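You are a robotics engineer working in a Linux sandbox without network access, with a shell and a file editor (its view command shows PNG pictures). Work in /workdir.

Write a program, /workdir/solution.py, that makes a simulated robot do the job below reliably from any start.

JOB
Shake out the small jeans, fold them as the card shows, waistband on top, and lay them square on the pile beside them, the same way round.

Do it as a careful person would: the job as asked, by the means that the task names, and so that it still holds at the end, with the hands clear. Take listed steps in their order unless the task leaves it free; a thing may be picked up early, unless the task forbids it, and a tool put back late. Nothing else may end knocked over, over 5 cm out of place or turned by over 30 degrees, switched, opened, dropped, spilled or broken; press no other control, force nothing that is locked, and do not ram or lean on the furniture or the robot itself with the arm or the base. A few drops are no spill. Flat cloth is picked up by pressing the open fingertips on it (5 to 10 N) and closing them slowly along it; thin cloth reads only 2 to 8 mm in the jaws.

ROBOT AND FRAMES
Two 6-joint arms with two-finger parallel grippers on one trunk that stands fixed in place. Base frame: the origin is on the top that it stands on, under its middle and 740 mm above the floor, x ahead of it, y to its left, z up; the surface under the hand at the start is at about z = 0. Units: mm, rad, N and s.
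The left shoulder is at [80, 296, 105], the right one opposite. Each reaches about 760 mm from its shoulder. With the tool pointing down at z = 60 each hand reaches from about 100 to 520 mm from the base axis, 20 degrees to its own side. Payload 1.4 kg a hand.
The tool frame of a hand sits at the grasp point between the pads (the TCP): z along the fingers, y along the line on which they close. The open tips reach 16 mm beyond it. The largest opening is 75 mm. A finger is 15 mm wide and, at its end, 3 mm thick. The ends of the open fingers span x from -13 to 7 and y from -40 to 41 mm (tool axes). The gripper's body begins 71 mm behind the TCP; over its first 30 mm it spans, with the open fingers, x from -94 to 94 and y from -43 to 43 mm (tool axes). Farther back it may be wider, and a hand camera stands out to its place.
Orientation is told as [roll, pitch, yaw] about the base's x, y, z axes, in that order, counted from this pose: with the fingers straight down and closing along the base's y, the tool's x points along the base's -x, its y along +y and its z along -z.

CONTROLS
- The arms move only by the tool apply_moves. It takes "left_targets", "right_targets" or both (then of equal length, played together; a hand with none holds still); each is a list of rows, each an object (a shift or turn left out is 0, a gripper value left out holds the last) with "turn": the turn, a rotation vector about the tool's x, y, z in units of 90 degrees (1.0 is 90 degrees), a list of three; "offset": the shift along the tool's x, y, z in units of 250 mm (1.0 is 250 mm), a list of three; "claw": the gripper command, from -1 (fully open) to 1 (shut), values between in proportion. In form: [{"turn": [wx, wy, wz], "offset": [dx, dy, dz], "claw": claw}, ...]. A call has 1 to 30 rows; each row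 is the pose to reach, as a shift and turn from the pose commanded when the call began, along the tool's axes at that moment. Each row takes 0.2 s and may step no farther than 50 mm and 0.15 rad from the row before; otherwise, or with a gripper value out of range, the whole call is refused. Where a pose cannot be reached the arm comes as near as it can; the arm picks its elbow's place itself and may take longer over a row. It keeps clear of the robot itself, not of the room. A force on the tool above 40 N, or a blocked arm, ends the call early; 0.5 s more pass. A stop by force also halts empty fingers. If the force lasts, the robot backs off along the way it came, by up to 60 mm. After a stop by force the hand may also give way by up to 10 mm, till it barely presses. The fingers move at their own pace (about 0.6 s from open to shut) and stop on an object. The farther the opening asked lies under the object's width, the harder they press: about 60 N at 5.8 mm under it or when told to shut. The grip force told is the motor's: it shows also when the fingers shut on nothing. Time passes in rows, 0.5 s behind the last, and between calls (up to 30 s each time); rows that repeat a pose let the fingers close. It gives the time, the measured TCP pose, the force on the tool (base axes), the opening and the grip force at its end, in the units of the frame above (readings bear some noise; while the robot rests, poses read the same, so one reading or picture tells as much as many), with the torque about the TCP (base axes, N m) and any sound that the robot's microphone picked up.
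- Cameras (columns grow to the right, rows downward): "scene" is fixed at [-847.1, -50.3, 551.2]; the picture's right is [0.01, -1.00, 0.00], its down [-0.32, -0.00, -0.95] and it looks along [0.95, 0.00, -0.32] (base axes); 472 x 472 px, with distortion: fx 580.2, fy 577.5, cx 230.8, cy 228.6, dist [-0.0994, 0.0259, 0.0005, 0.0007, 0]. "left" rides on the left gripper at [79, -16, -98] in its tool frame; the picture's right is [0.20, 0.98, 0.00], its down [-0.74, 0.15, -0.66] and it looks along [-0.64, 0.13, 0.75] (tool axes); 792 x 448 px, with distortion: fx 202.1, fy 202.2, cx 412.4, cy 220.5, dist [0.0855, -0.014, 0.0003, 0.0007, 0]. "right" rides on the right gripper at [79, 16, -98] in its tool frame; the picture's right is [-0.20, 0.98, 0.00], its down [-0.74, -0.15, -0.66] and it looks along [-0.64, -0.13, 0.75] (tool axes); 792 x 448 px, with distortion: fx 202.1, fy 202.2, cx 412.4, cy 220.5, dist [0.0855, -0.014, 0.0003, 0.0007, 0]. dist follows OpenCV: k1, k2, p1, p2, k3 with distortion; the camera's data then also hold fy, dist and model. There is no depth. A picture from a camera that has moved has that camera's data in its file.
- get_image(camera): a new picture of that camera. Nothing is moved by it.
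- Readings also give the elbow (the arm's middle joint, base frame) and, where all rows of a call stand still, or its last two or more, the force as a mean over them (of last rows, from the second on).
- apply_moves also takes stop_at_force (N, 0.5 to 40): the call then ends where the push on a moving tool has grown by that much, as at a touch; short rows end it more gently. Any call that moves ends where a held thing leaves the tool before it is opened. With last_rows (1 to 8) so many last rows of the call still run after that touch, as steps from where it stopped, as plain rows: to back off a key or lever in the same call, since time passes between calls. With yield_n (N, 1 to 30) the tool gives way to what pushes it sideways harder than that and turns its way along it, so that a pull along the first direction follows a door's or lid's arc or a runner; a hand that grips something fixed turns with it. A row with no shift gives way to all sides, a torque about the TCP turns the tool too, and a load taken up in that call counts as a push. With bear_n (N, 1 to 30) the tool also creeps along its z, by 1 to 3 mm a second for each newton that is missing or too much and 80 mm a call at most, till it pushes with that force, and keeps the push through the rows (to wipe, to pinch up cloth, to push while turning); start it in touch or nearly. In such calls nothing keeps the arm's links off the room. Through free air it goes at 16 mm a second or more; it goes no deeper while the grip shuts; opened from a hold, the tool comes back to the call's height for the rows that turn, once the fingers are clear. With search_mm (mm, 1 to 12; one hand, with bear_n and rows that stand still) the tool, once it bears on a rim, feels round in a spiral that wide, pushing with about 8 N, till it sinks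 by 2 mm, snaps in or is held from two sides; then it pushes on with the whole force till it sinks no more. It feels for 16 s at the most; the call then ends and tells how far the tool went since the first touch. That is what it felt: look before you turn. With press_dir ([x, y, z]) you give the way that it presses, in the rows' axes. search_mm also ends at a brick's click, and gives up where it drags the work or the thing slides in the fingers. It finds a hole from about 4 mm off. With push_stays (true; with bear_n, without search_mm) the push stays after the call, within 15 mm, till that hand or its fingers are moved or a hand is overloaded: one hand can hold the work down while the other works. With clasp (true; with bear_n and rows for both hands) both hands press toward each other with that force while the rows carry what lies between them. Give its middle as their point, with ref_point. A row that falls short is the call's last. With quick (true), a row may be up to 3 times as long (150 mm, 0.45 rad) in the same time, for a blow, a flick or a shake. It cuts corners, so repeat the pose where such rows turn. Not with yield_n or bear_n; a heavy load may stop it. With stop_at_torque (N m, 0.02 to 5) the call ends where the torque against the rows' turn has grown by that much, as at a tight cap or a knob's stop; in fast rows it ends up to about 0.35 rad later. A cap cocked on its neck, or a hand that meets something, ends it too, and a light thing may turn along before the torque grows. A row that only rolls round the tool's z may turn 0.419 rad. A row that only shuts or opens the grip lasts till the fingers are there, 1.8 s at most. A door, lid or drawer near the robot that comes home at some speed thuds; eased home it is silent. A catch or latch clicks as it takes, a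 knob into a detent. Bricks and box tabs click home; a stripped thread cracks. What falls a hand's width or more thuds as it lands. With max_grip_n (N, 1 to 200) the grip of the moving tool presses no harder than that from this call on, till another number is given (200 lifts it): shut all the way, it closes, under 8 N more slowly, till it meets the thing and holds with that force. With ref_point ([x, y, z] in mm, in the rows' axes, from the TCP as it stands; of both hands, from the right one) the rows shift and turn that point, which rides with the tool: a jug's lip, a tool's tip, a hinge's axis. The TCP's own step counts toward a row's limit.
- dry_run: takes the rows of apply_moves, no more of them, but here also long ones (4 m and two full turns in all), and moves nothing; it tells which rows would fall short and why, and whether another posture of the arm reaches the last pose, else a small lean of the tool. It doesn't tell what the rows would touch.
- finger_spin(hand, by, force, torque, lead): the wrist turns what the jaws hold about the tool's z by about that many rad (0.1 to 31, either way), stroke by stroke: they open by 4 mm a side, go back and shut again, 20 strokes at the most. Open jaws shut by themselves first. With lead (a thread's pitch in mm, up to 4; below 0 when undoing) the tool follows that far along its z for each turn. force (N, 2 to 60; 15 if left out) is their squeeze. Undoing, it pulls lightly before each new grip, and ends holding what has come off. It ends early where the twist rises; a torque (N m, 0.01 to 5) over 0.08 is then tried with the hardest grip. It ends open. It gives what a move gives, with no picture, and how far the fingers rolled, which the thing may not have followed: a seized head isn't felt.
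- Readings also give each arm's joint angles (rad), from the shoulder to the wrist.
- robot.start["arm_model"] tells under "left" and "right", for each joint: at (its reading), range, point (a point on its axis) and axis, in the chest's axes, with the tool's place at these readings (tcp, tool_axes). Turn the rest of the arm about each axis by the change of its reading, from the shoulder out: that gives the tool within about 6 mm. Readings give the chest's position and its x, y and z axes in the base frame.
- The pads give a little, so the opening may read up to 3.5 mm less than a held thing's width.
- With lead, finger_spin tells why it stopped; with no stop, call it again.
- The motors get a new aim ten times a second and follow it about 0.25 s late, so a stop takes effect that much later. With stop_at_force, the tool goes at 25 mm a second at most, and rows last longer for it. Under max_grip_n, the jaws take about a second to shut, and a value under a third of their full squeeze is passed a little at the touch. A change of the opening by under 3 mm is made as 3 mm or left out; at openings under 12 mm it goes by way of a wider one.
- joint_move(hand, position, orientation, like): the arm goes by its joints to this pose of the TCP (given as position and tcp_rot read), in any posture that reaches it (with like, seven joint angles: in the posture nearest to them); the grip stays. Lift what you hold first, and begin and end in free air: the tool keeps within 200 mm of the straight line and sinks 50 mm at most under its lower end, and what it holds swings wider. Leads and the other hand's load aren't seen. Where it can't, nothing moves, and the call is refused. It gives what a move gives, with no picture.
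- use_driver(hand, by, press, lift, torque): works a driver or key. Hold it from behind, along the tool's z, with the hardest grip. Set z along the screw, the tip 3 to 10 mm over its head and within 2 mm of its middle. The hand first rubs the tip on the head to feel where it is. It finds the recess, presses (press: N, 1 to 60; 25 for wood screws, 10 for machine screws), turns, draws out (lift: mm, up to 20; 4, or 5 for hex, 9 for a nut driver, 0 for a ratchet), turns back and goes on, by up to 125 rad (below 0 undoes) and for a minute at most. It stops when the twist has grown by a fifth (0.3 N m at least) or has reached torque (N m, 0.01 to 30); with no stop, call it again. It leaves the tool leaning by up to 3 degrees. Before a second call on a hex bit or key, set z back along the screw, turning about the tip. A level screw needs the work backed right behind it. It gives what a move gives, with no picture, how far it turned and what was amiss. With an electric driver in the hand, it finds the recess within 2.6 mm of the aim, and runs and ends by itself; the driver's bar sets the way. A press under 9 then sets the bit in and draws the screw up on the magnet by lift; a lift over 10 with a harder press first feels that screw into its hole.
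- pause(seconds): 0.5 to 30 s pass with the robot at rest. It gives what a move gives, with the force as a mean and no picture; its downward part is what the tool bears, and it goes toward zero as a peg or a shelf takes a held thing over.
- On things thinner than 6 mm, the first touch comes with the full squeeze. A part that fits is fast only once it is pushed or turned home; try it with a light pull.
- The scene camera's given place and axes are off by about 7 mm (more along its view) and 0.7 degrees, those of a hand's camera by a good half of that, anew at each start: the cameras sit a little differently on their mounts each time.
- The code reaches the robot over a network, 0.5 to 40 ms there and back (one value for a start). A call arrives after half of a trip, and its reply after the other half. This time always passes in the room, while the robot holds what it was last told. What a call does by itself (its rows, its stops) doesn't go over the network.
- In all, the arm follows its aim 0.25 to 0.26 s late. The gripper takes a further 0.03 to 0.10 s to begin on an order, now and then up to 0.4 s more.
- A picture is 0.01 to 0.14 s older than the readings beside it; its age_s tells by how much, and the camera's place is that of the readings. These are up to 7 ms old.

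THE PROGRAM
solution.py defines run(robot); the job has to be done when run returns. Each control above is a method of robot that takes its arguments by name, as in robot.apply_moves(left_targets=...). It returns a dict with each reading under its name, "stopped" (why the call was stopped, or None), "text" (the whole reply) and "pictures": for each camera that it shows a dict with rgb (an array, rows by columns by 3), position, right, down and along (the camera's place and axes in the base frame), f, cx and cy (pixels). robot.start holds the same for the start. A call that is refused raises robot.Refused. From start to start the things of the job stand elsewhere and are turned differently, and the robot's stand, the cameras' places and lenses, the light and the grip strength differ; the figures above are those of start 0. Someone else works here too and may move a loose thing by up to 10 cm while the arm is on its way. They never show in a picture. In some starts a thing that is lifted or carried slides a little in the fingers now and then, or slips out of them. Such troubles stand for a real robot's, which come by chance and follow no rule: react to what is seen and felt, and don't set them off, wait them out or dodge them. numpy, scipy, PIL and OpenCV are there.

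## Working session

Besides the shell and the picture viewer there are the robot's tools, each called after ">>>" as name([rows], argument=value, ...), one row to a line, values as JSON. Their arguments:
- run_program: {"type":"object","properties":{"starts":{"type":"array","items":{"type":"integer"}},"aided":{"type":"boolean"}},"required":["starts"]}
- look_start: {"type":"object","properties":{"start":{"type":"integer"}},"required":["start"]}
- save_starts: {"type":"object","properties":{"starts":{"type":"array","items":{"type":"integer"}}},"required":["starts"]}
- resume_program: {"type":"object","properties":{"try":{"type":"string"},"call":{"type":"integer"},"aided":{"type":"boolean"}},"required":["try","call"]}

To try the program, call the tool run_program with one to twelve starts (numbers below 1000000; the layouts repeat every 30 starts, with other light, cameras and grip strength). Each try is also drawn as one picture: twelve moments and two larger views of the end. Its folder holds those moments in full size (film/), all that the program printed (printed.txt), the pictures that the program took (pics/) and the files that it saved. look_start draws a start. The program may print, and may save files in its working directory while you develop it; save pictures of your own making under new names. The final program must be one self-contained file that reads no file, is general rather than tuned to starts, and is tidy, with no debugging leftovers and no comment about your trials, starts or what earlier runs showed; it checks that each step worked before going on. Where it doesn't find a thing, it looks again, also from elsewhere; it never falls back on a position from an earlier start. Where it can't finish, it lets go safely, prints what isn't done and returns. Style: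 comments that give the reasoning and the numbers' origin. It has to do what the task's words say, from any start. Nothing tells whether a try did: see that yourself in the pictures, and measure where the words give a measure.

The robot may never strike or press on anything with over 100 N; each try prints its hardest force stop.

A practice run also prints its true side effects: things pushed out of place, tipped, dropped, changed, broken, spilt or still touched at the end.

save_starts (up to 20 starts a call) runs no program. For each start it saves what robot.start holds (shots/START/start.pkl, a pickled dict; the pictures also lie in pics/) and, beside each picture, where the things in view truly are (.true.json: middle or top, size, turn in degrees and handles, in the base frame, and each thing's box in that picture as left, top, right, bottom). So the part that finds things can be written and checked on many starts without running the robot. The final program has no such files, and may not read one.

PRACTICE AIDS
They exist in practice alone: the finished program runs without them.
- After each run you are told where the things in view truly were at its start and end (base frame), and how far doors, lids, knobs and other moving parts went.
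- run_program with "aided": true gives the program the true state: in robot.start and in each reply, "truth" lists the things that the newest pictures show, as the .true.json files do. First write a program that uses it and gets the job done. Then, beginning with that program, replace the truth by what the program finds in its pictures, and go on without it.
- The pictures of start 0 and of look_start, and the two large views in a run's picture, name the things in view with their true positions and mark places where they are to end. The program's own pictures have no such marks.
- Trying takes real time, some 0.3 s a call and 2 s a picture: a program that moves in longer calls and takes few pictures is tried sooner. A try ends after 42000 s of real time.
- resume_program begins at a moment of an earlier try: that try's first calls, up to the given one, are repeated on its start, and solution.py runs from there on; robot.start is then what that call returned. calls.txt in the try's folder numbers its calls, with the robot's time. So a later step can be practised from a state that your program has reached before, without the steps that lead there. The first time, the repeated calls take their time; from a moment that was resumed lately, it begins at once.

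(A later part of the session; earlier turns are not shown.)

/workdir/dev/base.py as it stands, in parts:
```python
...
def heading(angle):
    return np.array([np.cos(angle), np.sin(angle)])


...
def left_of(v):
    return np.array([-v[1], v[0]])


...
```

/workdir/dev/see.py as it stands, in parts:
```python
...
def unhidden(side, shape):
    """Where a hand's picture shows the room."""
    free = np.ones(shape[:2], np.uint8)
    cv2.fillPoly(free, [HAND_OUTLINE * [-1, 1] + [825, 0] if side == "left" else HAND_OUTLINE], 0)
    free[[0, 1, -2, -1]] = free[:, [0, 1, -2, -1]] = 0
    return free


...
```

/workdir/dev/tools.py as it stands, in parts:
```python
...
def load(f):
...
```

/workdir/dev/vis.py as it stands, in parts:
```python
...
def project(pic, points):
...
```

```bash
cd /workdir; cat dev/fake.py dev/sm.py dev/pv.py dev/zoom.py dev/tagpics.py; sed -n 1,30p dev/e17.py | cut -c1-400; ls runs | tail -52 | tr '\n' ' '; ls shots | tr '\n' ' '; ls runs/025_start83 runs/025_start83/pics | head -40; df -h /workdir | tail -1
```

```text
# kinematic stand-in for the robot: checks that the program runs, no cloth
import sys,os,pickle,json,runpy,time,numpy as np
st=int(sys.argv[1]); d=f'/workdir/tmp/fake_start{st}'; os.makedirs(d,exist_ok=True); os.chdir(d)
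G=runpy.run_path('/workdir/solution.py')
OLD=runpy.run_path('/workdir/dev/base_v1.py')
class Fake:
    class Refused(Exception): pass
    def __init__(s):
        s.start=pickle.load(open(f'/workdir/shots/{st%30}/start.pkl','rb')); T={}
        for c in('scene','left','right'):
            for t in json.load(open(f'/workdir/shots/{st%30}/pics/000_{c}.true.json'))['things']: T[t['name'],t['centre'][2]]=t
        s.start['truth']=list(T.values()); s.s=dict(s.start)
    def apply_moves(s,quick=False,**k):
        s.s=dict(s.s); txt=''
        for side in('left','right'):
            rows=k.get(side+'_targets')
            if not rows: continue
            p0=np.array(s.s[side+'_position']); R0=G['rpy'](*s.s[side+'_tcp_rot'])
            pp,RR=p0,R0; assert len(rows)<=30
            for i,r in enumerate(rows):
                p=p0+R0@np.array(r['offset'])*250; R=R0@G['rotmat'](np.array(r['turn'])*np.pi/2); q,m=OLD['ik'](side,p,R)
                if m<-0.02: txt+=f' reach {side} {i} {m:.2f}'
                k3=3 if quick else 1
                assert np.linalg.norm(p-pp)<=50*k3 and np.linalg.norm(G['rotvec'](RR.T@R))<=.15*k3,(i,np.linalg.norm(p-pp),np.linalg.norm(G['rotvec'](RR.T@R)))
                pp,RR=p,R
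            g=1 if side=='right' else -1
            s.s[side+'_position']=p; s.s[side+'_tcp_rot']=G['Rotation'].from_matrix(R@G['TOOL_DOWN']).as_euler('xyz')
            s.s[side+'_joint angles']=[g*q[0],q[1],0,q[2]+np.pi/2,q[3]+np.pi/2,g*q[4]+np.pi/2,g*q[5]]; s.s[side+'_gripper_width']=max(8,round(37.5*(1-r['claw'])))
            n=len(rows)
        s.s['t']=round(s.s['t']+n*.2+.5,1); s.s['text']=txt; return s.s
    def get_image(s,camera): return {'pictures':{camera:s.start['pictures'][camera]},'truth':s.start['truth']}
    def pause(s,seconds): return s.s
G['run'](Fake())
import sys,re,ast,numpy as np
run=sys.argv[1]
for s in sys.argv[2:]:
    out=[s]
    for l in open(f'/workdir/runs/{run}_start{s}/log.txt'):
        if l.startswith('HELD'): out.append(re.sub(r'HELD | err.*\n','',l))
        if l.startswith('LAY'): out.append('LAY'+l.split()[1][:-2])
        if l.startswith('PAR'): out.append(l.strip())
        if l.startswith('S '):
            tag=l.split()[1]; a=re.findall(r'-?\d+',l[l.index('tip'):]); a=np.array(a[:26],int); tip,hA,hB,B,A,n=a[:18].reshape(6,3); c=a[18:26].reshape(4,2)
            f=lambda v:'/'.join(map(str,v))
            if tag.startswith(('hang','mid','end')): out.append(f'{tag[:4]}:{f(n-tip)}')
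            if tag.startswith('free'): out.append(f'free n-B {f(n-B)} A-B {f(A-B)} hems {f((hA-hB)[:2])}')
    print(*out)
# pv.py RUN idx frame starts : plan views of right cam picture idx in lane ('L') or pile ('P') frame
exec(open('/workdir/dev/tools.py').read())
from tagpics import tagged
run,specs,fr=sys.argv[1],sys.argv[2].split(','),sys.argv[3]; ims=[]; S=float(os.environ.get('S',1.2)); cam=os.environ.get('C','right')
for s,spec in [(s,p) for s in sys.argv[4:] for p in specs]:
    tag,nth,cam=(spec.split(':')+['right'])[:3]; f=tagged(run,s,tag,cam,int(nth))
    if f is None: ims.append(None); continue
    p=load(f)
    if fr=='P':
        L=int(s)%30; m=np.array([459,-445.] if L==0 else [529,-516.] if L in(8,12,20) else [494,-481.]); X=heading(np.radians(-45)); hw,hh=170,180; z=float(os.environ.get('Z',100))
    else:
        X=heading(np.radians(-54)); x0,x1,hh=map(int,os.environ.get('B','-26,534,150').split(',')); xm=(x0+x1)/2; hw=(x1-x0)/2; m=np.array([254+103,103-254])/2**.5+(xm-254)*X; z=float(os.environ.get('Z',15))
    Y=left_of(X); a,b=np.meshgrid(np.arange(-hw,hw,1/S),np.arange(hh,-hh,-1/S)); P=np.concatenate([m+a[...,None]*X+b[...,None]*Y,np.full(a.shape+(1,),z)],-1)
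    uv=project(p,P).astype(np.float32); im=cv2.remap(p['rgb'][:,:,::-1],uv[...,0],uv[...,1],cv2.INTER_CUBIC); im=cv2.convertScaleAbs(im,alpha=float(os.environ.get('G',1.3)))
    px=lambda a,b:(int((a+hw)*S),int((hh-b)*S))
    if fr=='P': cv2.rectangle(im,px(-93,120),px(93,-120),(0,255,255),1)
    else:
        for x in range(0,520,100): cv2.putText(im,str(x),px(x-xm,-hh+5),0,.4,(0,0,255)); cv2.drawMarker(im,px(x-xm,0),(0,255,255),0,6)
    cv2.putText(im,s+' '+spec,(3,14),0,.5,(0,0,255),1); ims.append(im)
k=int(os.environ.get('K',3)); z=[i for i in ims if i is not None][0]*0; ims=[z if i is None else i for i in ims]
while len(ims)%k: ims.append(ims[0]*0)
cv2.imwrite('/workdir/tmp/'+os.environ.get('O','a')+'.png',np.vstack([np.hstack(ims[i:i+k]) for i in range(0,len(ims),k)]))
# zoom.py RUN "TAG:nth:cam:x/y/z,..." starts : upright virtual camera aimed at a lane point (or 'tip'); env WH, S (px/mm), K, O
exec(open('/workdir/dev/tools.py').read())
from tagpics import tagged
run,specs=sys.argv[1],sys.argv[2].split(','); W,H=map(int,os.environ.get('WH','400,280').split(',')); S=float(os.environ.get('S',1.1)); ims=[]
X=heading(np.radians(-54)); L0=np.array([254+103,103-254])/2**.5
for s,spec in [(s,p) for s in sys.argv[3:] for p in specs]:
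    tag,nth,cam,t=spec.split(':'); f=tagged(run,s,tag,cam,int(nth))
    if f is None: ims.append(np.zeros((H,W,3),np.uint8)); continue
    p=load(f); x,y,z=map(float,t.split('/')); T=at_height(L0+(x-254)*X+y*left_of(X),z)
    n=unit(T-p['position']); r=unit(np.cross(n,UP)); u=np.cross(r,n)
    a,b=np.meshgrid((np.arange(W)-W/2)/S,(H/2-np.arange(H))/S); uv=project(p,T+a[...,None]*r+b[...,None]*u).astype(np.float32)
    im=cv2.convertScaleAbs(cv2.remap(p['rgb'][:,:,::-1],uv[...,0],uv[...,1],cv2.INTER_CUBIC),alpha=float(os.environ.get('G',1.3)))
    cv2.putText(im,s+' '+tag+':'+nth,(3,14),0,.45,(0,0,255)); ims.append(im)
k=int(os.environ.get('K',len(specs)))
while len(ims)%k: ims.append(ims[0]*0)
cv2.imwrite('/workdir/tmp/'+os.environ.get('O','a')+'.png',np.vstack([np.hstack(ims[i:i+k]) for i in range(0,len(ims),k)]))
# tagpics.py RUN tag cam nth start... -> prints the picture files taken just before the nth log line starting with tag
import sys,glob
def tagged(run,s,tag,cam,nth):
    d=f'/workdir/runs/{run}_start{s}'; fs=sorted(glob.glob(f'{d}/pics/*_{cam}.png'))[1:]; k=-1; out=[]
    for l in open(d+'/log.txt'):
        if f' pic {cam}' in l: k+=1
        if l.startswith(tag): out.append(fs[k])
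    return out[nth] if -len(out)<=nth<len(out) else None
if __name__=='__main__':
    for s in sys.argv[5:]: print(tagged(sys.argv[1],s,sys.argv[2],sys.argv[3],int(sys.argv[4])))

LAZ=D(-54); LX=heading(LAZ); LY=left_of(LX); L0=UV(254,103,0)[:2]; LEAN=D(33); GRIP=flip_for(LX,-LY)@turn_about(1,-LEAN)
def LP(x,z,y=0): return at_height(L0+(x-254)*LX+y*LY,z)
def lane(k): k=np.array(k,float); return np.round([(k[:2]-L0)@LX+254,(k[:2]-L0)@LY,k[2]]).astype(int).tolist()
def CK(x,z,tilt,yaw=0,w=(6,.15,.15),sl=3,y=0): return (LP(x,z,y),facing(LAZ+D(yaw),D(-tilt)),w,sl)
def state(rig,tag,*cams):
    snaps(rig,*cams); t=jeans_truth(rig); log('S',tag,'tip',lane(rig.tip(side)),[lane(k) for k in t['own_corners']+[t['neck']]],[lane(k)[:2] for k in t['corners']],t['top_z'],rig.width(side))
def put_down(rig,kind):
    K=[A_(320,60,330,35,-50,.5,10),A_(390,5,230,45,-75),A_(445,-15,150,45,-85),A_(452,25,105,45,-90),A_(452,70,60,45,-95),A_(452,88,20,45,-95,(10,2,2),3)]
    if kind: K=[A_(200,80,480,35,-10,.5,12)]+K
    q,i=glide(rig,side,K,tag='put'); rig.follow({side:q[:i[-4]+1]},40); state(rig,'wall','left'); rig.follow({side:q[i[-4]:]},30); state(rig,'put','left')
def stroke(rig,on):
    a=rig.aim[side]; V3=at_height(V,0)
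    if on: rig.play({side:[(a,30.),(shifted(side,a,V3*12-8*UP),50.)]+[pressed(side,shifted(side,a,V3*k-12*UP),-1.5*UP) for k in (24,36,48,60)]+[shifted(side,a,V3*60+k*UP) for k in (20,60)]+[shifted(side,a,V3*30+100*UP)]})
    else: rig.play({side:[(a,30.),(shifted(side,a,V3*14),60.),shifted(side,a,V3*18+6*UP)]+[shifted(side,a,V3*18+k*UP) for k in (30,65,100)]})
def band_fit(ch,c,out,reach=150.):
    """the edge facing out near c: its +y end, its direction, its length"""
    P=ch.POINTS[ndimage.binary_opening(ch.denim,iterations=2)]
    for k in range(2):
        l=left_of(out); s,t=(P-c)@l,(P-c)@out; keep=(t>-70)&(t<45)&(abs(s)<reach); s,t=s[keep],t[keep]
        bins=np.arange(-40,41,5.); top=np.array([t[abs(s-x)<2.5].max(initial=-99) for x in bins]); ok=top>-99
        if ok.sum()<5: return c,out,(0,0)
        f=least_squares(lambda x:x[0]+x[1]*bins[ok]-top[ok],[0,0],loss='soft_l1',f_scale=1.5).x; c=c+f[0]*out; out=unit(out-f[1]*l)
    l=left_of(out); s,t=(P-c)@l,(P-c)@out; s=s[(t>-25)&(t<-6)&(abs(s)<100)]; ends=np.percentile(s,[1,99]); log(' band',top.round(),ends.round(),np.degrees(bearing(out)).round())
    return c,out,ends
def path(yaw,late,pull):
    return [CK(20,660,115,yaw),CK(130,590,100,yaw),CK(260-30*(1-pull),495,75,(yaw+late)/2),CK(380-50*(1-pull),392,45,late),CK(470-50*(1-pull),300,25,late),CK(510-35*(1-pull),238,10,late),
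            CK(465,245,0),CK(390,220,-15),CK(300,145,-30),CK(255,70,-40),CK(240,28,-45,0,(10,2,2),1.5)]
def lay(rig,par,again):
    Kn=path(*par)
022_start112 022_start144 022_start175 022_start190 022_start210 022_start248 022_start282 022_start318 022_start352 022_start42 022_start78 022_start8 023_start112 023_start144 023_start175 023_start190 023_start210 023_start248 023_start282 023_start318 023_start352 023_start42 023_start78 023_start8 024_start112 024_start144 024_start175 024_start190 024_start210 024_start248 024_start282 024_start318 024_start352 024_start42 024_start78 024_start8 025_start105 025_start147 025_start174 025_start200 025_start229 025_start268 025_start271 025_start3 025_start305 025_start341 025_start51 025_start83 026_start38 026_start68 026_start8 026_start98 0 1 10 11 12 13 14 15 16 17 18 19 2 20 21 22 23 24 25 26 27 28 29 3 4 5 6 7 8 9 runs/025_start83:
cal.pkl
calls.txt
cams.pkl
film
film.png
log.txt
pics
printed.txt
solution.py

runs/025_start83/pics:
000_left.json
000_left.png
000_right.json
000_right.png
000_scene.json
000_scene.png
004_right.json
004_right.png
007_right.json
007_right.png
009_right.json
009_right.png
012_right.json
012_right.png
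016_left.json
016_left.png
018_left.json
018_left.png
020_left.json
020_left.png
023_left.json
023_left.png
037_right.json
037_right.png
041_right.json
041_right.png
043_right.json
043_right.png
/dev/vda        252G  2.9G   79G   4% /
```

```bash
cd /workdir; cat runs/024_start8/log.txt | cut -c1-230 | grep -v " pic " | head -150
```

```text
PAR 17 18 0
1 move t 5.3 wall 4 | tip [397, -297, 106] F [-0.6, -0.2, 0.0] w 74.9 
2 move t 8.8 wall 7 | tip [538, -497, 342] F [-1.1, 1.0, -1.3] w 13.9 
4 move t 10.8 wall 9 | tip [347, -314, 313] F [-0.8, -1.1, 0.3] w 13.9 
6 move t 14.5 wall 13 | tip [221, -153, 236] F [0.3, 0.2, 1.1] w 13.9 
8 move t 17.1 wall 16 | tip [257, -94, 309] F [1.0, 0.0, 1.3] w 13.9 
calibration right 240 1.76 [-0.  -0.  -0.2  2.4  1.6 -0.8] [ 9.3  5.3 -4.1] [-0. -0. -1.] [ 2.   3.8 -5.4  0.4 -0.3 -0.2]
10 move t 21.0 wall 26 | tip [345, -309, 301] F [-1.3, 0.2, -0.5] w 13.9 
11 move t 25.9 wall 29 | tip [345, -310, 301] F [0.2, -0.6, 0.5] w 13.9 
13 move t 27.2 wall 30 | tip [345, -310, 301] F [0.0, 0.1, -0.2] w 13.9 
15 move t 30.2 wall 33 | tip [345, -309, 301] F [1.1, 0.2, 0.3] w 13.9 
17 move t 34.3 wall 36 | tip [345, -309, 301] F [0.8, 0.9, -0.1] w 13.9 
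calibration left 1033 1.42 [-0.   0.2 -0.2  1.7  1.8  0.6] [12.6 12.9 -0.4] [5.6 9.5 1.3] [ 4.6 -2.1 -8.6 -0.3 -0.1  0.1]
19 move t 42.7 wall 52 | tip [345, -309, 301] F [0.0, -0.1, 0.0] w 13.9 
 plan 3.2 tip err [0, 0, 0, 0, 3, 0, 0] x err [0, 0, 1, 19, 24, 2, 7] tilt [0, 0, 1, 33, 15, -8, -3]
20 move t 49.1 wall 59 | tip [323, -138, 30] F [-1.5, -0.7, -0.4] w 74.9 
  hover err [1.  0.1 2.3] dq [-0.1 -0.3 -0.2  0.1 -0.   0.1]
21 move t 50.2 wall 67 | tip [322, -139, 4] F [0.7, -0.8, 5.1] w 74.9 
  contact err [ 0.2 -0.6 -1.8]
22 move t 52.0 wall 107 | tip [321, -133, 4] F [0.2, 1.3, 5.6] w 6.9 
HELD 6.9 err [-0.2  4.9 -2.5]
23 move t 56.9 wall 215 | tip [203, -424, 48] F [-0.6, 0.6, -0.2] w 4.6 
24 move t 58.6 wall 239 | tip [204, -425, 127] F [0.6, -0.5, 0.4] w 49.8 
 watch 0.3 [-1.05 -0.57 -0.01 -0.29  0.05  2.  ] [263. 205. 439.]
25 move t 63.9 wall 243 | tip [204, -426, 128] F [0.9, -0.1, 0.0] w 49.8 
 view [ 0.22 -0.17  0.61 -1.11 -0.65  1.48] [4.11] [ 291. -101.  268.]
26 move t 66.7 wall 245 | tip [367, -84, 154] F [1.6, -0.4, 2.1] w 13.9 
 edge [ 1.97 -0.01] [1. 1. 1. 1. 3. 3. 3. 3. 3. 3. 0. 0. 0. 0. 0.]
CORNER est-true [-3.  3.]
 plan B right 2.1 tip err [0, 0, 0, 0, 0, 0, 0, 0] axes err [[3, 3, 4], [0, 0, 0], [0, 0, 0], [1, 1, 1], [0, 0, 1], [6, 4, 6], [10, 7, 11], [14, 6, 15]]
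28 move t 71.0 wall 249 | tip [290, -163, 27] F [1.1, 0.2, 1.1] w 40.9 
29 move t 72.0 wall 250 | tip [288, -163, 24] F [0.4, 0.3, -0.6] w 40.9 
30 move t 73.1 wall 262 | tip [289, -164, 1] F [-0.9, -1.2, 5.4] w 40.9 
  contact err [ 0.9 -0.5 -2. ] tilt 1.8 F [-0.9 -1.2  5.4]
32 move t 75.0 wall 298 | tip [287, -153, 1] F [0.3, -1.0, 7.8] w 2.6 
HELD B 2.6 err [ 7.2 -2.  -2.2] tilt 12.5
34 move t 78.8 wall 363 | tip [166, -31, 646] F [-0.5, -0.4, -1.2] w 2.6 
35 move t 81.4 wall 400 | tip [164, -29, 651] F [0.4, -0.2, -3.9] w 2.6 
HANG [[4, 1, -2], [30, -29, -199], [24, -14, -103]] 2.6
 plan lay right 3.3 tip err [0, 0, 0, 0, 0, 0, 0] axes err [[13, 6, 14], [15, 10, 18], [6, 5, 3], [3, 14, 15], [1, 2, 2], [2, 5, 6], [1, 7, 6]]
37 move t 85.7 wall 477 | tip [378, -230, 200] F [-1.9, 0.6, -2.1] w 2.6 
38 move t 88.0 wall 521 | tip [251, -389, 23] F [0.8, -0.1, 0.4] w 2.6 
LAY 222.0 [[452, -98, 23], [465, -95, 23], [419, 122, 9], [441, 7, 6]] 0.4
 plan back right 0.7 tip err [0, 0] axes err [[2, 5, 6], [2, 32, 32]]
40 move t 89.7 wall 553 | tip [308, -303, 102] F [0.2, -0.6, 0.4] w 2.6 
SEEN 1 [425, 142, 0] [[432, 4, 102], [445, 5, 101], [421, 127, 9], [438, 13, 8]]
 plan back right 1.2 tip err [0, 0] axes err [[1, 23, 23], [1, 13, 13]]
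42 move t 91.4 wall 591 | tip [371, -209, 55] F [-0.6, 0.4, -0.1] w 2.6 
SEEN 2 [425, 155, 0] [[410, 114, 55], [422, 115, 55], [422, 144, 9], [441, 33, 11]]
 regrip cost 0.853363222826816
44 move t 92.6 wall 616 | tip [386, -192, 33] F [-1.4, -0.5, -1.0] w 2.6 
45 move t 93.3 wall 631 | tip [386, -192, 33] F [-1.4, -1.1, -0.9] w 2.6 
SEEN 3 [418, 168, 0] [[409, 137, 33], [421, 138, 32], [423, 158, 8], [445, 49, 13]]
47 move t 94.5 wall 658 | tip [389, -190, 8] F [-0.1, -0.3, 3.2] w 2.6 
  contact err [ 2.6 -0.6  0.4] [-0.1 -0.3  3.2]
SEEN 4 [405, 170, 0] [[410, 141, 8], [422, 142, 9], [424, 159, 9], [446, 52, 15]]
49 move t 96.3 wall 695 | tip [393, -181, 1] F [-1.9, -2.5, 4.0] w 43.9 
  open err [-7.7  0.8 -3.5] [-1.9 -2.5  4. ]
SEEN 5 [432, 114, 0] [[406, 150, 1], [419, 138, 6], [424, 155, 5], [445, 42, 13]]
51 move t 98.7 wall 753 | tip [390, -189, 6] F [0.1, 0.1, 5.8] w 5.3 
HELD both 5.3 err [ 1.2 -0.  -0.2]
SEEN 6 [432, 116, 0] [[409, 142, 6], [419, 142, 9], [423, 147, 13], [447, 52, 15]]
 plan hoist right 2.4 tip err [0, 0, 0, 0, 0, 0] axes err [[0, 1, 1], [4, 3, 4], [11, 14, 10], [8, 16, 17], [2, 9, 9], [4, 2, 4]]
53 move t 105.5 wall 898 | tip [91, 157, 637] F [-0.1, -0.2, -2.1] w 5.0 
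54 move t 108.0 wall 950 | tip [85, 160, 636] F [-0.5, -1.2, -5.3] w 5.0 
 plan lay right 7.0 tip err [0, 0, 0, 0, 0, 0, 0, 0, 0, 0, 0, 0] axes err [[4, 3, 5], [1, 4, 4], [2, 9, 9], [2, 3, 3], [6, 2, 6], [9, 3, 10], [10, 6, 12], [12, 7, 12], [7, 2, 6], [2, 7, 7], [6, 5, 8], [6, 3, 7]]
55 move t 110.3 wall 996 | tip [85, 160, 635] F [-0.1, 0.6, -1.8] w 5.0 
56 move t 111.2 wall 1014 | tip [83, 158, 641] F [0.6, -2.2, -6.8] w 5.0 
S hang55 tip [-60, 18, 641] [[-98, 86, 18], [-94, -38, 8], [-71, 6, 642], [-69, -1, 642], [-30, 90, 626]] [[-121, 50], [-91, -49], [13, 0], [-30, 90]] 649.0 5.0
59 move t 116.0 wall 1109 | tip [405, -314, 244] F [-0.5, 0.6, -1.8] w 5.0 
S mid tip [511, 2, 244] [[16, -43, 11], [64, -70, 10], [511, 3, 255], [509, -2, 258], [498, 83, 206]] [[16, -43], [470, -74], [514, 79], [50, 57]] 264.0 5.0
61 move t 119.5 wall 1188 | tip [220, -117, 44] F [0.6, -0.5, 0.3] w 5.3 
S end tip [243, -32, 44] [[16, -43, 11], [63, -69, 10], [237, -36, 43], [235, -41, 46], [255, 4, 13]] [[16, -43], [448, -109], [475, 32], [50, 57]] 56.0 5.3
 plan up right 3.3 tip err [0, 0, 1, 0] axes err [[0, 2, 2], [13, 15, 14], [1, 5, 5], [5, 1, 5]]
64 move t 125.9 wall 1320 | tip [90, 162, 627] F [0.1, -0.7, -2.2] w 5.0 
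 plan lay right 5.0 tip err [0, 0, 0, 0, 0, 0, 0, 0, 0, 0, 0, 0] axes err [[5, 1, 5], [2, 3, 3], [3, 1, 3], [2, 2, 3], [3, 2, 4], [8, 3, 8], [10, 6, 12], [11, 7, 11], [6, 2, 6], [2, 7, 7], [6, 5, 8], [6, 3, 7]]
65 move t 128.3 wall 1378 | tip [88, 164, 628] F [-0.9, -0.9, -3.2] w 5.0 
66 move t 129.2 wall 1398 | tip [85, 161, 636] F [0.1, -0.9, -3.7] w 5.0 
S hang85 tip [-61, 22, 636] [[-66, 28, 12], [-42, -68, 8], [-71, 14, 636], [-65, 8, 637], [-62, 103, 615]] [[-93, -36], [-36, -76], [33, 25], [-70, 103]] 644.0 5.0
69 move t 134.0 wall 1496 | tip [409, -318, 245] F [-0.7, -0.1, -2.9] w 5.0 
S mid tip [517, 2, 245] [[27, -80, 8], [64, -66, 5], [516, 4, 255], [513, 0, 260], [491, 81, 213]] [[27, -80], [485, -57], [515, 74], [49, 22]] 264.0 5.0
71 move t 137.3 wall 1570 | tip [221, -117, 43] F [-1.2, -1.0, 0.3] w 5.0 
S end tip [244, -32, 43] [[27, -80, 8], [64, -66, 5], [237, -34, 41], [236, -41, 44], [253, -2, 12]] [[27, -80], [452, -99], [472, 45], [49, 22]] 55.0 5.0
 plan off right 0.7 tip err [0, 0, 0] axes err [[1, 2, 2], [0, 5, 5], [2, 3, 3]]
74 move t 139.2 wall 1602 | tip [191, -145, 145] F [0.5, -0.9, -1.1] w 32.0 
 view [-0.03 -0.28 -0.26 -0.12  0.01 -1.67] [3.31] [ 269. -427.  419.]
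75 move t 141.5 wall 1604 | tip [345, -352, 327] F [1.0, 0.2, 0.6] w 14.2 
S free tip [507, -69, 327] [[27, -80, 8], [64, -66, 5], [239, -39, 46], [231, -48, 37], [254, -3, 12]] [[27, -80], [449, -105], [474, 45], [49, 22]] 54.0 14.2
 plan all right 6.9 tip err [0, 0, 0, 0, 0, 0, 0, 0, 0, 0, 0, 0, 0, 0, 0, 0] axes err [[3, 2, 4], [0, 0, 0], [0, 0, 0], [1, 0, 1], [1, 2, 2], [3, 3, 4], [1, 6, 6], [11, 2, 11], [20, 4, 20], [10, 2, 10], [8, 1, 8], [14, 1, 14], [18
78 move t 146.1 wall 1620 | tip [214, -106, 39] F [0.0, 0.2, 0.8] w 74.9 
79 move t 147.2 wall 1645 | tip [210, -111, 13] F [-0.3, -0.1, 6.3] w 74.9 
  contact err [-0.6  5.3 -2.9] tilt 6.4 F [-0.3 -0.1  6.3]
81 move t 149.9 wall 1728 | tip [223, -124, 14] F [-1.5, 1.3, 7.7] w 11.2 
HELD all 11.2 err [ 7.5  2.6 -3.3] tilt 13.0
83 move t 155.1 wall 1879 | tip [434, -584, 307] F [0.7, -2.1, -1.6] w 10.2 
84 move t 156.0 wall 1906 | tip [436, -592, 313] F [-0.4, 1.0, -3.0] w 10.2 
P over tip [-120, -12, 236] [[-62, -8, 49], [-84, 1, 75], [-117, -19, 256], [-113, -23, 252], [-109, 27, 234]] [[-120, -83], [-188, 79], [-173, 94], [-12, 45]] 264.0 10.2
86 move t 159.5 wall 2022 | tip [586, -446, 113] F [-5.2, -2.0, 0.5] w 9.6 
P down tip [89, -9, 36] [[-59, -25, 2], [-56, -19, 6], [98, -16, 49], [98, -21, 44], [81, 28, 30]] [[91, -71], [-120, -55], [-125, 87], [105, 47]] 60.0 9.6
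88 move t 160.5 wall 2054 | tip [586, -441, 104] F [-0.6, 0.0, 1.5] w 41.6 
89 move t 162.6 wall 2109 | tip [602, -379, 236] F [0.0, -0.7, -0.9] w 41.6 
P free tip [148, -45, 159] [[-59, -25, 2], [-57, -20, 5], [98, -4, 60], [97, -12, 51], [81, 29, 30]] [[88, -77], [-124, -56], [-132, 88], [101, 54]] 65.0 41.6
 view [-0.72  0.04 -0.6  -0.57 -0.25  1.76] [3.5] [ 401. -410.  525.]
91 move t 166.8 wall 2113 | tip [444, -512, 437] F [0.7, 0.0, 2.7] w 13.9 
END {'name': 'small jeans', 'centre': [527.0, -520.0, 99.0], 'corners': [[537.0, -399.0, 95.0], [402.0, -564.0, 99.0], [498.0, -672.0, 97.0], [639.0, -483.0, 115.0]], 'top_z': 142.0, 'own_corners': [[470.0, -540.0, 79.0], [475.0, 
```

View /workdir/start0/pics/000_scene.png

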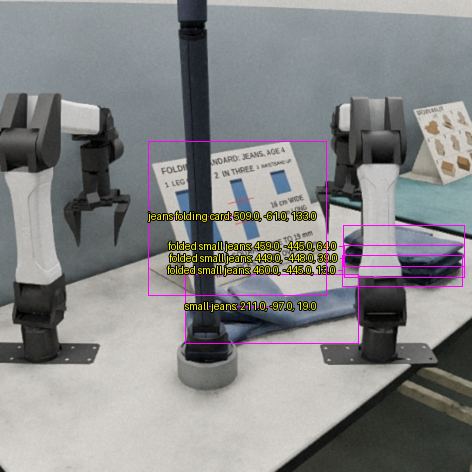

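```bash
cd /workdir/dev; K=4 S=1.0 python3 pv.py 024 "END:0" P 8 42 78 112 144 175 190 210 248 282 318 352; O=b K=3 S=0.85 python3 pv.py 025 "S free:0" L 3 51 83 105 147 174 200 229 268 305 341; python3 sm.py 025 3 51 83 105 147 174 200 229 268 305 341
```

```text
3 PAR 18 17 35 7.9 B 2.9 LAY174 both 7.0 hang:28/46/4 mid:63/31/0 end0:-18/77/-27 mid:44/65/1 end1:-17/86/-19 mid:45/66/-1 end2:-20/89/-17 free n-B -8/79/-26 A-B 18/44/-34 hems 69/-56 all 13.0
51 PAR 18 17 35 8.2 B 2.7 LAY223 both 8.6 hang:62/41/-35 mid:11/83/-66 end1:37/101/-23 mid:8/86/-64 end2:26/106/-18 mid:7/90/-62 end3:31/104/-15 free n-B 44/93/0 A-B 0/5/-21 hems -31/22 all 5.5
83 PAR 18 17 35 8.8 B 2.9 LAY199 both 4.4 hang:26/91/-54 mid:47/77/-52 end2:24/109/-8 mid:48/79/-49 end3:25/92/22 mid:57/64/-60 end0:25/98/19 free n-B 33/92/32 A-B -8/28/-20 hems -40/-150 all 8.8
105 PAR 18 17 35 5.8 B 3.5 LAY219 both 6.7 hang:68/17/-24 mid:45/68/-55 end3:-2/103/-25 mid:32/89/-36 end0:0/105/-25 mid:29/90/-32 end1:-1/103/-25 free n-B 12/95/-13 A-B -8/-20/-7 hems -35/-11 all 9.0
147 PAR 18 22 35 8.4 B 3.1 LAY213 both 6.2 hang:62/37/-49 mid:56/59/-60 end0:18/106/-24 mid:15/93/-42 end1:12/108/-24 mid:23/92/-40 end2:0/109/-24 free n-B 23/101/-10 A-B -7/-2/-13 hems -33/35 all 10.1
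174 PAR 18 22 35 5.0 B 4.2 LAY221 both 7.6 hang:60/3/-16 mid:61/46/-36 end1:1/88/-15 mid:54/58/-31 end2:-8/89/-11 mid:51/62/-29 end3:-3/87/-15 free n-B 14/96/-28 A-B 11/-11/-16 hems -50/45 all 8.4
200 PAR 18 22 35 8.1 B 3.1 LAY148 both 6.5 hang:22/84/-45 mid:65/59/-32 end2:7/93/-21 mid:23/84/-27 end3:-6/85/-23 mid:12/86/-30 end0:-7/85/-16 free n-B -2/90/-25 A-B 55/66/-36 hems 41/-108 all 7.4
229 PAR 18 22 35 6.3 B 3.8 LAY193 both 8.2 hang:4/81/-53 mid:14/92/-41 end3:6/109/-15 mid:-5/99/-31 end0:15/111/-19 mid:-10/101/-32 end1:21/108/-24 free n-B 33/100/-3 A-B 21/25/-14 hems -82/-36 all 7.8
268 PAR 18 26 35 8.8 B 2.8 LAY203 both 8.8 hang:27/52/-9 mid:55/54/-25 end0:-9/81/-27 mid:38/71/-23 end1:-3/82/-29 mid:36/72/-26 end2:-6/85/-25 free n-B 0/88/-33 A-B 8/16/-35 hems -28/122 all 14.7
305 PAR 18 26 35 6.8 B 3.4 LAY183 both 8.1 hang:8/12/20 mid:24/41/19 end2:-29/30/-8 mid:23/45/19 end3:-29/32/-16 mid:21/49/18 end0:-28/34/-13 free n-B -12/27/-32 A-B 9/20/-38 hems -19/-111 all 9.0
341 PAR 18 26 35 7.0 B 3.2 LAY176 both 6.8 hang:15/37/20 mid:47/34/17 end3:-34/50/-12 mid:34/49/18 end0:-34/49/-14 mid:31/50/19 end1:-35/50/-14 free n-B -22/50/-24 A-B 7/48/-39 hems 42/-84 all 8.4
```

View /workdir/tmp/a.png

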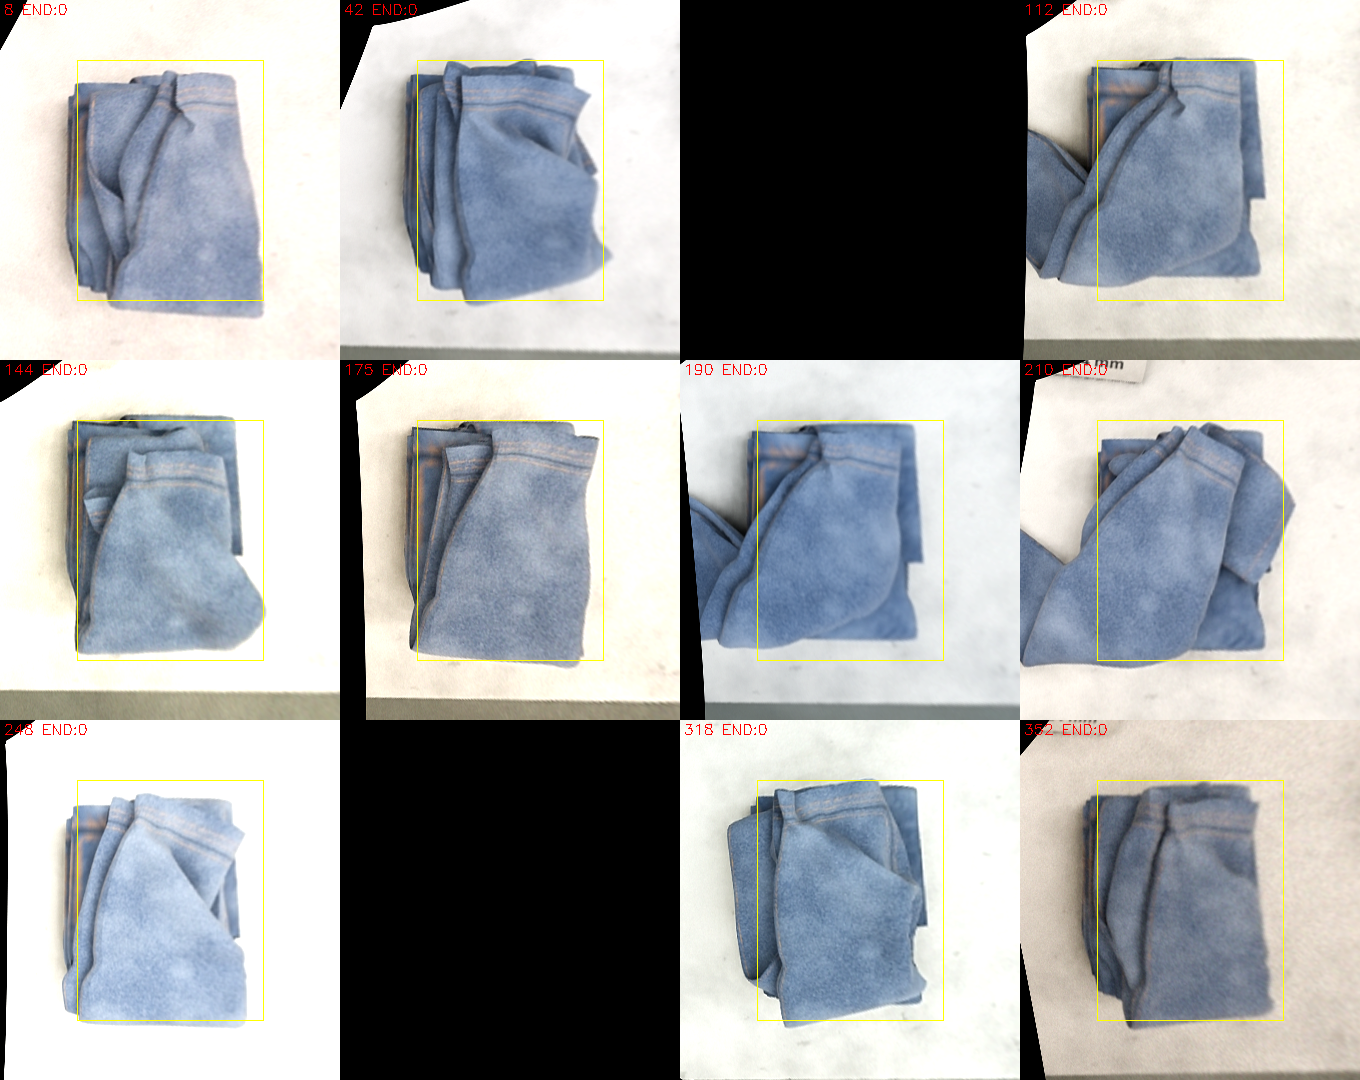

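View /workdir/tmp/b.png

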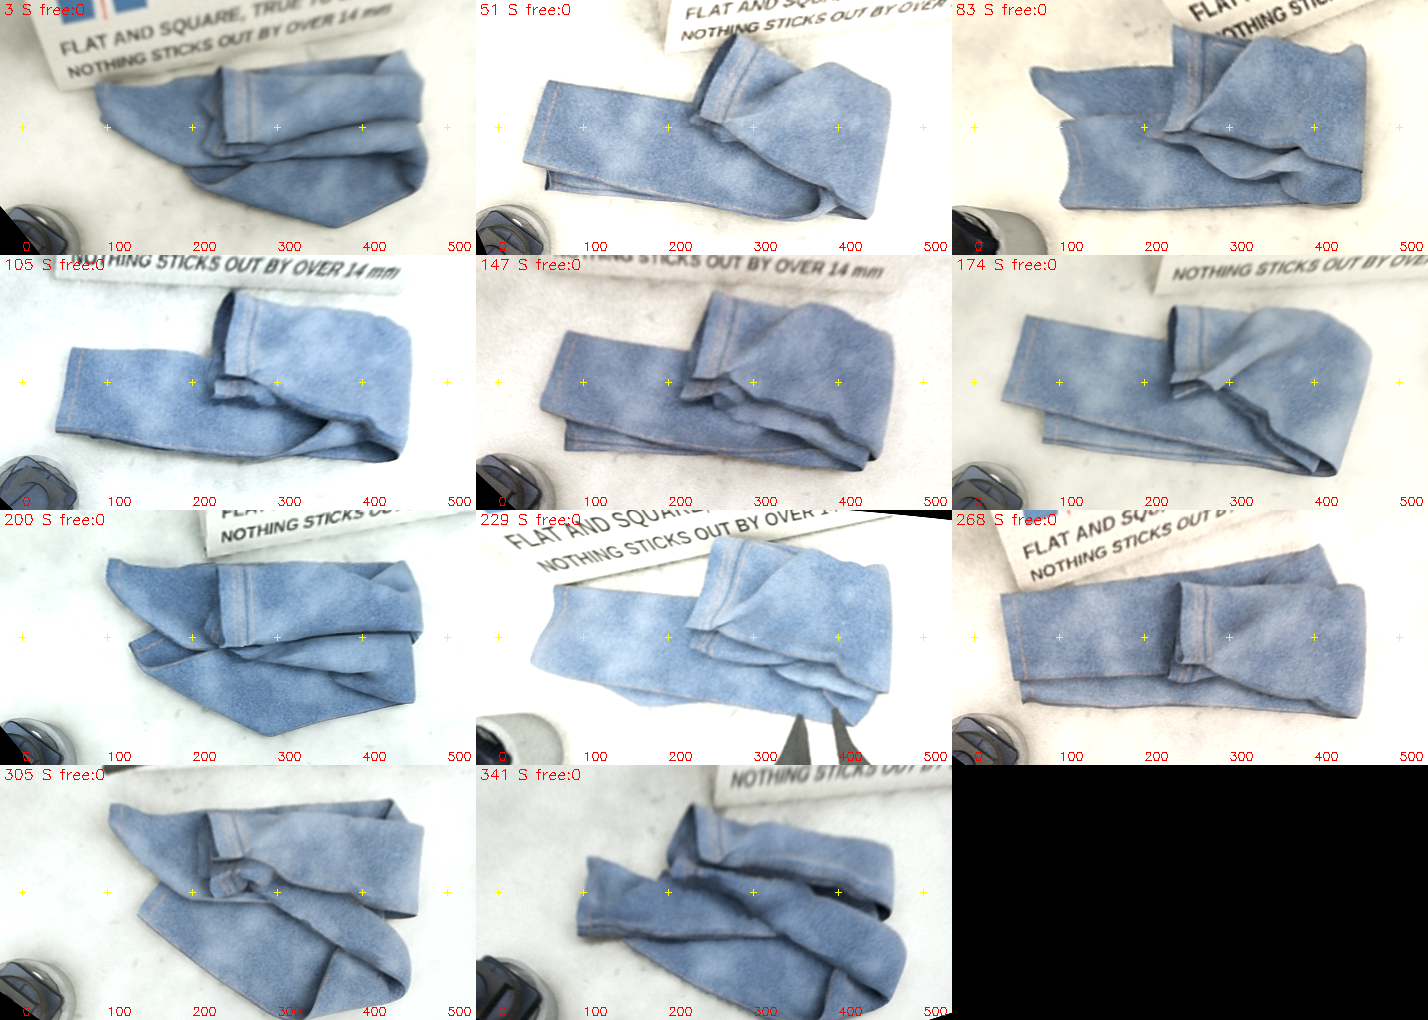

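```bash
cd /workdir; cat > dev/lay30.py <<'E'
exec(open('/workdir/dev/tools.py').read())
U=heading(np.radians(-45)); V=heading(np.radians(45)); uv=lambda p:np.round([np.array(p[:2])@U,np.array(p[:2])@V]).astype(int).tolist()
def things(L):
    T={}
    for c in('scene','left','right'):
        for t in json.load(open(f'/workdir/shots/{L}/pics/000_{c}.true.json'))['things']: T[t['name'],t['centre'][2]]=t
    return list(T.values())
if __name__=='__main__':
  for L in range(30):
    T=things(L); s=pickle.load(open(f'/workdir/shots/{L}/start.pkl','rb'))
    c=[t for t in T if 'card' in t['name'] and 'jeans' in t['name']][0]; a=heading(np.radians(c['yaw'])); f=np.array(c['centre'][:2])-96.5*left_of(a)
    p=[t for t in T if t['name']=='folded small jeans']; j=[t for t in T if t['name']=='small jeans'][0]
    print(L,'card',uv(f-210*a),uv(f+210*a),'pile',uv(p[-1]['centre']),[round(x['yaw']) for x in p],'B',uv(j['own_corners'][2]),'neck',uv(j['neck']),'hemA',uv(j['own_corners'][0]),'L',np.round(s['left_position']).astype(int).tolist(),'R',np.round(s['right_position']).astype(int).tolist(),[t['name'] for t in T if 'jeans' not in t['name']])
E
python3 dev/lay30.py
```

```text
0 card [184, 243] [602, 199] pile [640, 11] [-45, -44, -46] B [296, 124] neck [216, 178] hemA [444, -103] L [297, 243, 133] R [396, -296, 122] []
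1 card [120, 242] [540, 234] pile [690, 10] [-45, -44, -46] B [312, 73] neck [258, 152] hemA [364, -194] L [298, 244, 150] R [397, -297, 122] []
2 card [96, 257] [516, 250] pile [690, 10] [-45, -44, -46] B [288, 94] neck [232, 173] hemA [345, -171] L [299, 244, 179] R [393, -296, 123] []
3 card [52, 184] [471, 199] pile [690, 10] [-45, -44, -46] B [342, 114] neck [260, 164] hemA [496, -109] L [297, 243, 137] R [396, -296, 122] []
4 card [128, 227] [547, 256] pile [690, 10] [-45, -44, -46] B [295, 77] neck [230, 148] hemA [387, -178] L [294, 244, 146] R [396, -296, 122] []
5 card [133, 263] [552, 234] pile [690, 10] [-45, -44, -46] B [301, 124] neck [220, 176] hemA [455, -100] L [297, 244, 136] R [398, -296, 121] []
6 card [97, 240] [516, 211] pile [690, 10] [-45, -44, -46] B [331, 96] neck [249, 146] hemA [491, -123] L [298, 242, 122] R [396, -296, 121] []
7 card [267, 208] [687, 200] pile [690, 10] [-45, -44, -46] B [301, 105] neck [242, 180] hemA [372, -158] L [298, 243, 122] R [397, -296, 122] []
8 card [265, 258] [685, 265] pile [740, 11] [-45, -44, -46] B [321, 105] neck [245, 163] hemA [456, -131] L [297, 243, 126] R [397, -297, 122] []
9 card [58, 258] [478, 266] pile [690, 10] [-45, -44, -46] B [371, 77] neck [322, 159] hemA [409, -192] L [300, 245, 293] R [395, -296, 121] []
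10 card [102, 263] [522, 277] pile [690, 10] [-45, -44, -46] B [323, 78] neck [243, 129] hemA [478, -144] L [299, 244, 178] R [397, -296, 121] []
11 card [270, 211] [689, 189] pile [690, 10] [-45, -44, -46] B [295, 111] neck [233, 183] hemA [376, -148] L [295, 244, 147] R [394, -297, 122] []
12 card [231, 280] [651, 280] pile [740, 11] [-45, -44, -46] B [325, 101] neck [250, 161] hemA [455, -137] L [297, 243, 136] R [396, -297, 122] []
13 card [155, 218] [572, 269] pile [690, 10] [-45, -44, -46] B [385, 66] neck [344, 153] hemA [394, -204] L [297, 244, 140] R [393, -297, 125] []
14 card [137, 227] [557, 234] pile [690, 10] [-45, -44, -46] B [322, 83] neck [274, 165] hemA [353, -187] L [297, 244, 128] R [396, -296, 121] []
15 card [65, 254] [479, 181] pile [690, 10] [-45, -44, -46] B [287, 130] neck [218, 195] hemA [395, -120] L [299, 243, 292] R [397, -296, 121] []
16 card [207, 274] [625, 238] pile [690, 10] [-45, -44, -46] B [343, 107] neck [284, 182] hemA [416, -155] L [298, 243, 120] R [396, -297, 122] []
17 card [178, 259] [595, 207] pile [690, 10] [-45, -44, -46] B [286, 129] neck [219, 197] hemA [383, -125] L [297, 244, 124] R [396, -297, 122] []
18 card [168, 278] [588, 278] pile [690, 10] [-45, -44, -46] B [340, 74] neck [261, 128] hemA [486, -155] L [298, 243, 119] R [398, -296, 122] []
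19 card [54, 194] [471, 238] pile [690, 10] [-45, -44, -46] B [315, 112] neck [245, 177] hemA [423, -137] L [297, 243, 128] R [396, -296, 121] []
20 card [239, 209] [659, 223] pile [740, 11] [-45, -44, -46] B [450, 83] neck [383, 151] hemA [552, -168] L [298, 243, 122] R [397, -296, 121] []
21 card [216, 192] [636, 192] pile [690, 10] [-45, -44, -46] B [272, 127] neck [204, 192] hemA [379, -123] L [298, 243, 125] R [396, -297, 122] []
22 card [224, 230] [643, 201] pile [690, 10] [-45, -44, -46] B [321, 120] neck [246, 180] hemA [450, -119] L [297, 244, 132] R [396, -297, 122] []
23 card [289, 173] [698, 268] pile [690, 10] [-45, -44, -46] B [320, 98] neck [255, 167] hemA [416, -156] L [297, 243, 128] R [396, -297, 122] []
24 card [235, 219] [653, 183] pile [690, 10] [-45, -44, -46] B [342, 89] neck [259, 136] hemA [507, -127] L [297, 244, 128] R [396, -296, 121] []
25 card [197, 271] [616, 234] pile [690, 10] [-45, -44, -46] B [356, 127] neck [273, 175] hemA [515, -93] L [298, 243, 120] R [396, -296, 122] []
26 card [230, 227] [649, 256] pile [690, 10] [-45, -44, -46] B [353, 37] neck [290, 110] hemA [435, -221] L [297, 244, 130] R [398, -296, 122] []
27 card [74, 267] [484, 179] pile [690, 10] [-45, -44, -46] B [300, 92] neck [230, 158] hemA [409, -156] L [300, 244, 180] R [396, -296, 122] []
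28 card [64, 199] [478, 264] pile [690, 10] [-45, -44, -46] B [332, 122] neck [265, 189] hemA [433, -131] L [297, 244, 142] R [398, -296, 122] []
29 card [51, 190] [469, 234] pile [690, 10] [-45, -44, -46] B [364, 70] neck [310, 148] hemA [419, -196] L [298, 243, 131] R [396, -297, 122] []
```

```bash
cd /workdir; mkdir -p fin
cat > dev/p1.py <<'E'
exec(open('/workdir/dev/lay30.py').read().split("if __name__")[0]); exec(open('/workdir/dev/see.py').read())
SETS=[('024',s) for s in [8,42,78,112,144,175,190,210,248,282,318,352]]+[('025',s) for s in [3,51,83,105,147,174,200,229,268,271,305,341]]
def pics(run,s,cam): return [load(f) for f in sorted(glob.glob(f'/workdir/runs/{run}_start{s}/pics/*_{cam}.png'))[1:5]]
def view(p,z,u=(0,860),v=(-260,300),S=.5):
    a,b=np.meshgrid(np.arange(*u,1/S),np.arange(v[1],v[0],-1/S)); P=np.concatenate([a[...,None]*U+b[...,None]*V,np.full(a.shape+(1,),z)],-1)
    w=project(p,P).astype(np.float32); return cv2.remap(p['rgb'][:,:,::-1]*unhidden(p['camera'],p['rgb'].shape)[...,None],w[...,0],w[...,1],cv2.INTER_LINEAR)
if __name__=='__main__':
    rows=[]
    for run,s in [('025',200),('024',210),('025',83),('025',271)]:
        P=pics(run,s,'right'); rows.append(np.hstack([view(p,8,S=.45) for p in P]))
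    cv2.imwrite('/workdir/tmp/a.png',np.vstack(rows))
E
python3 dev/p1.py
```

```text
(no output)
```

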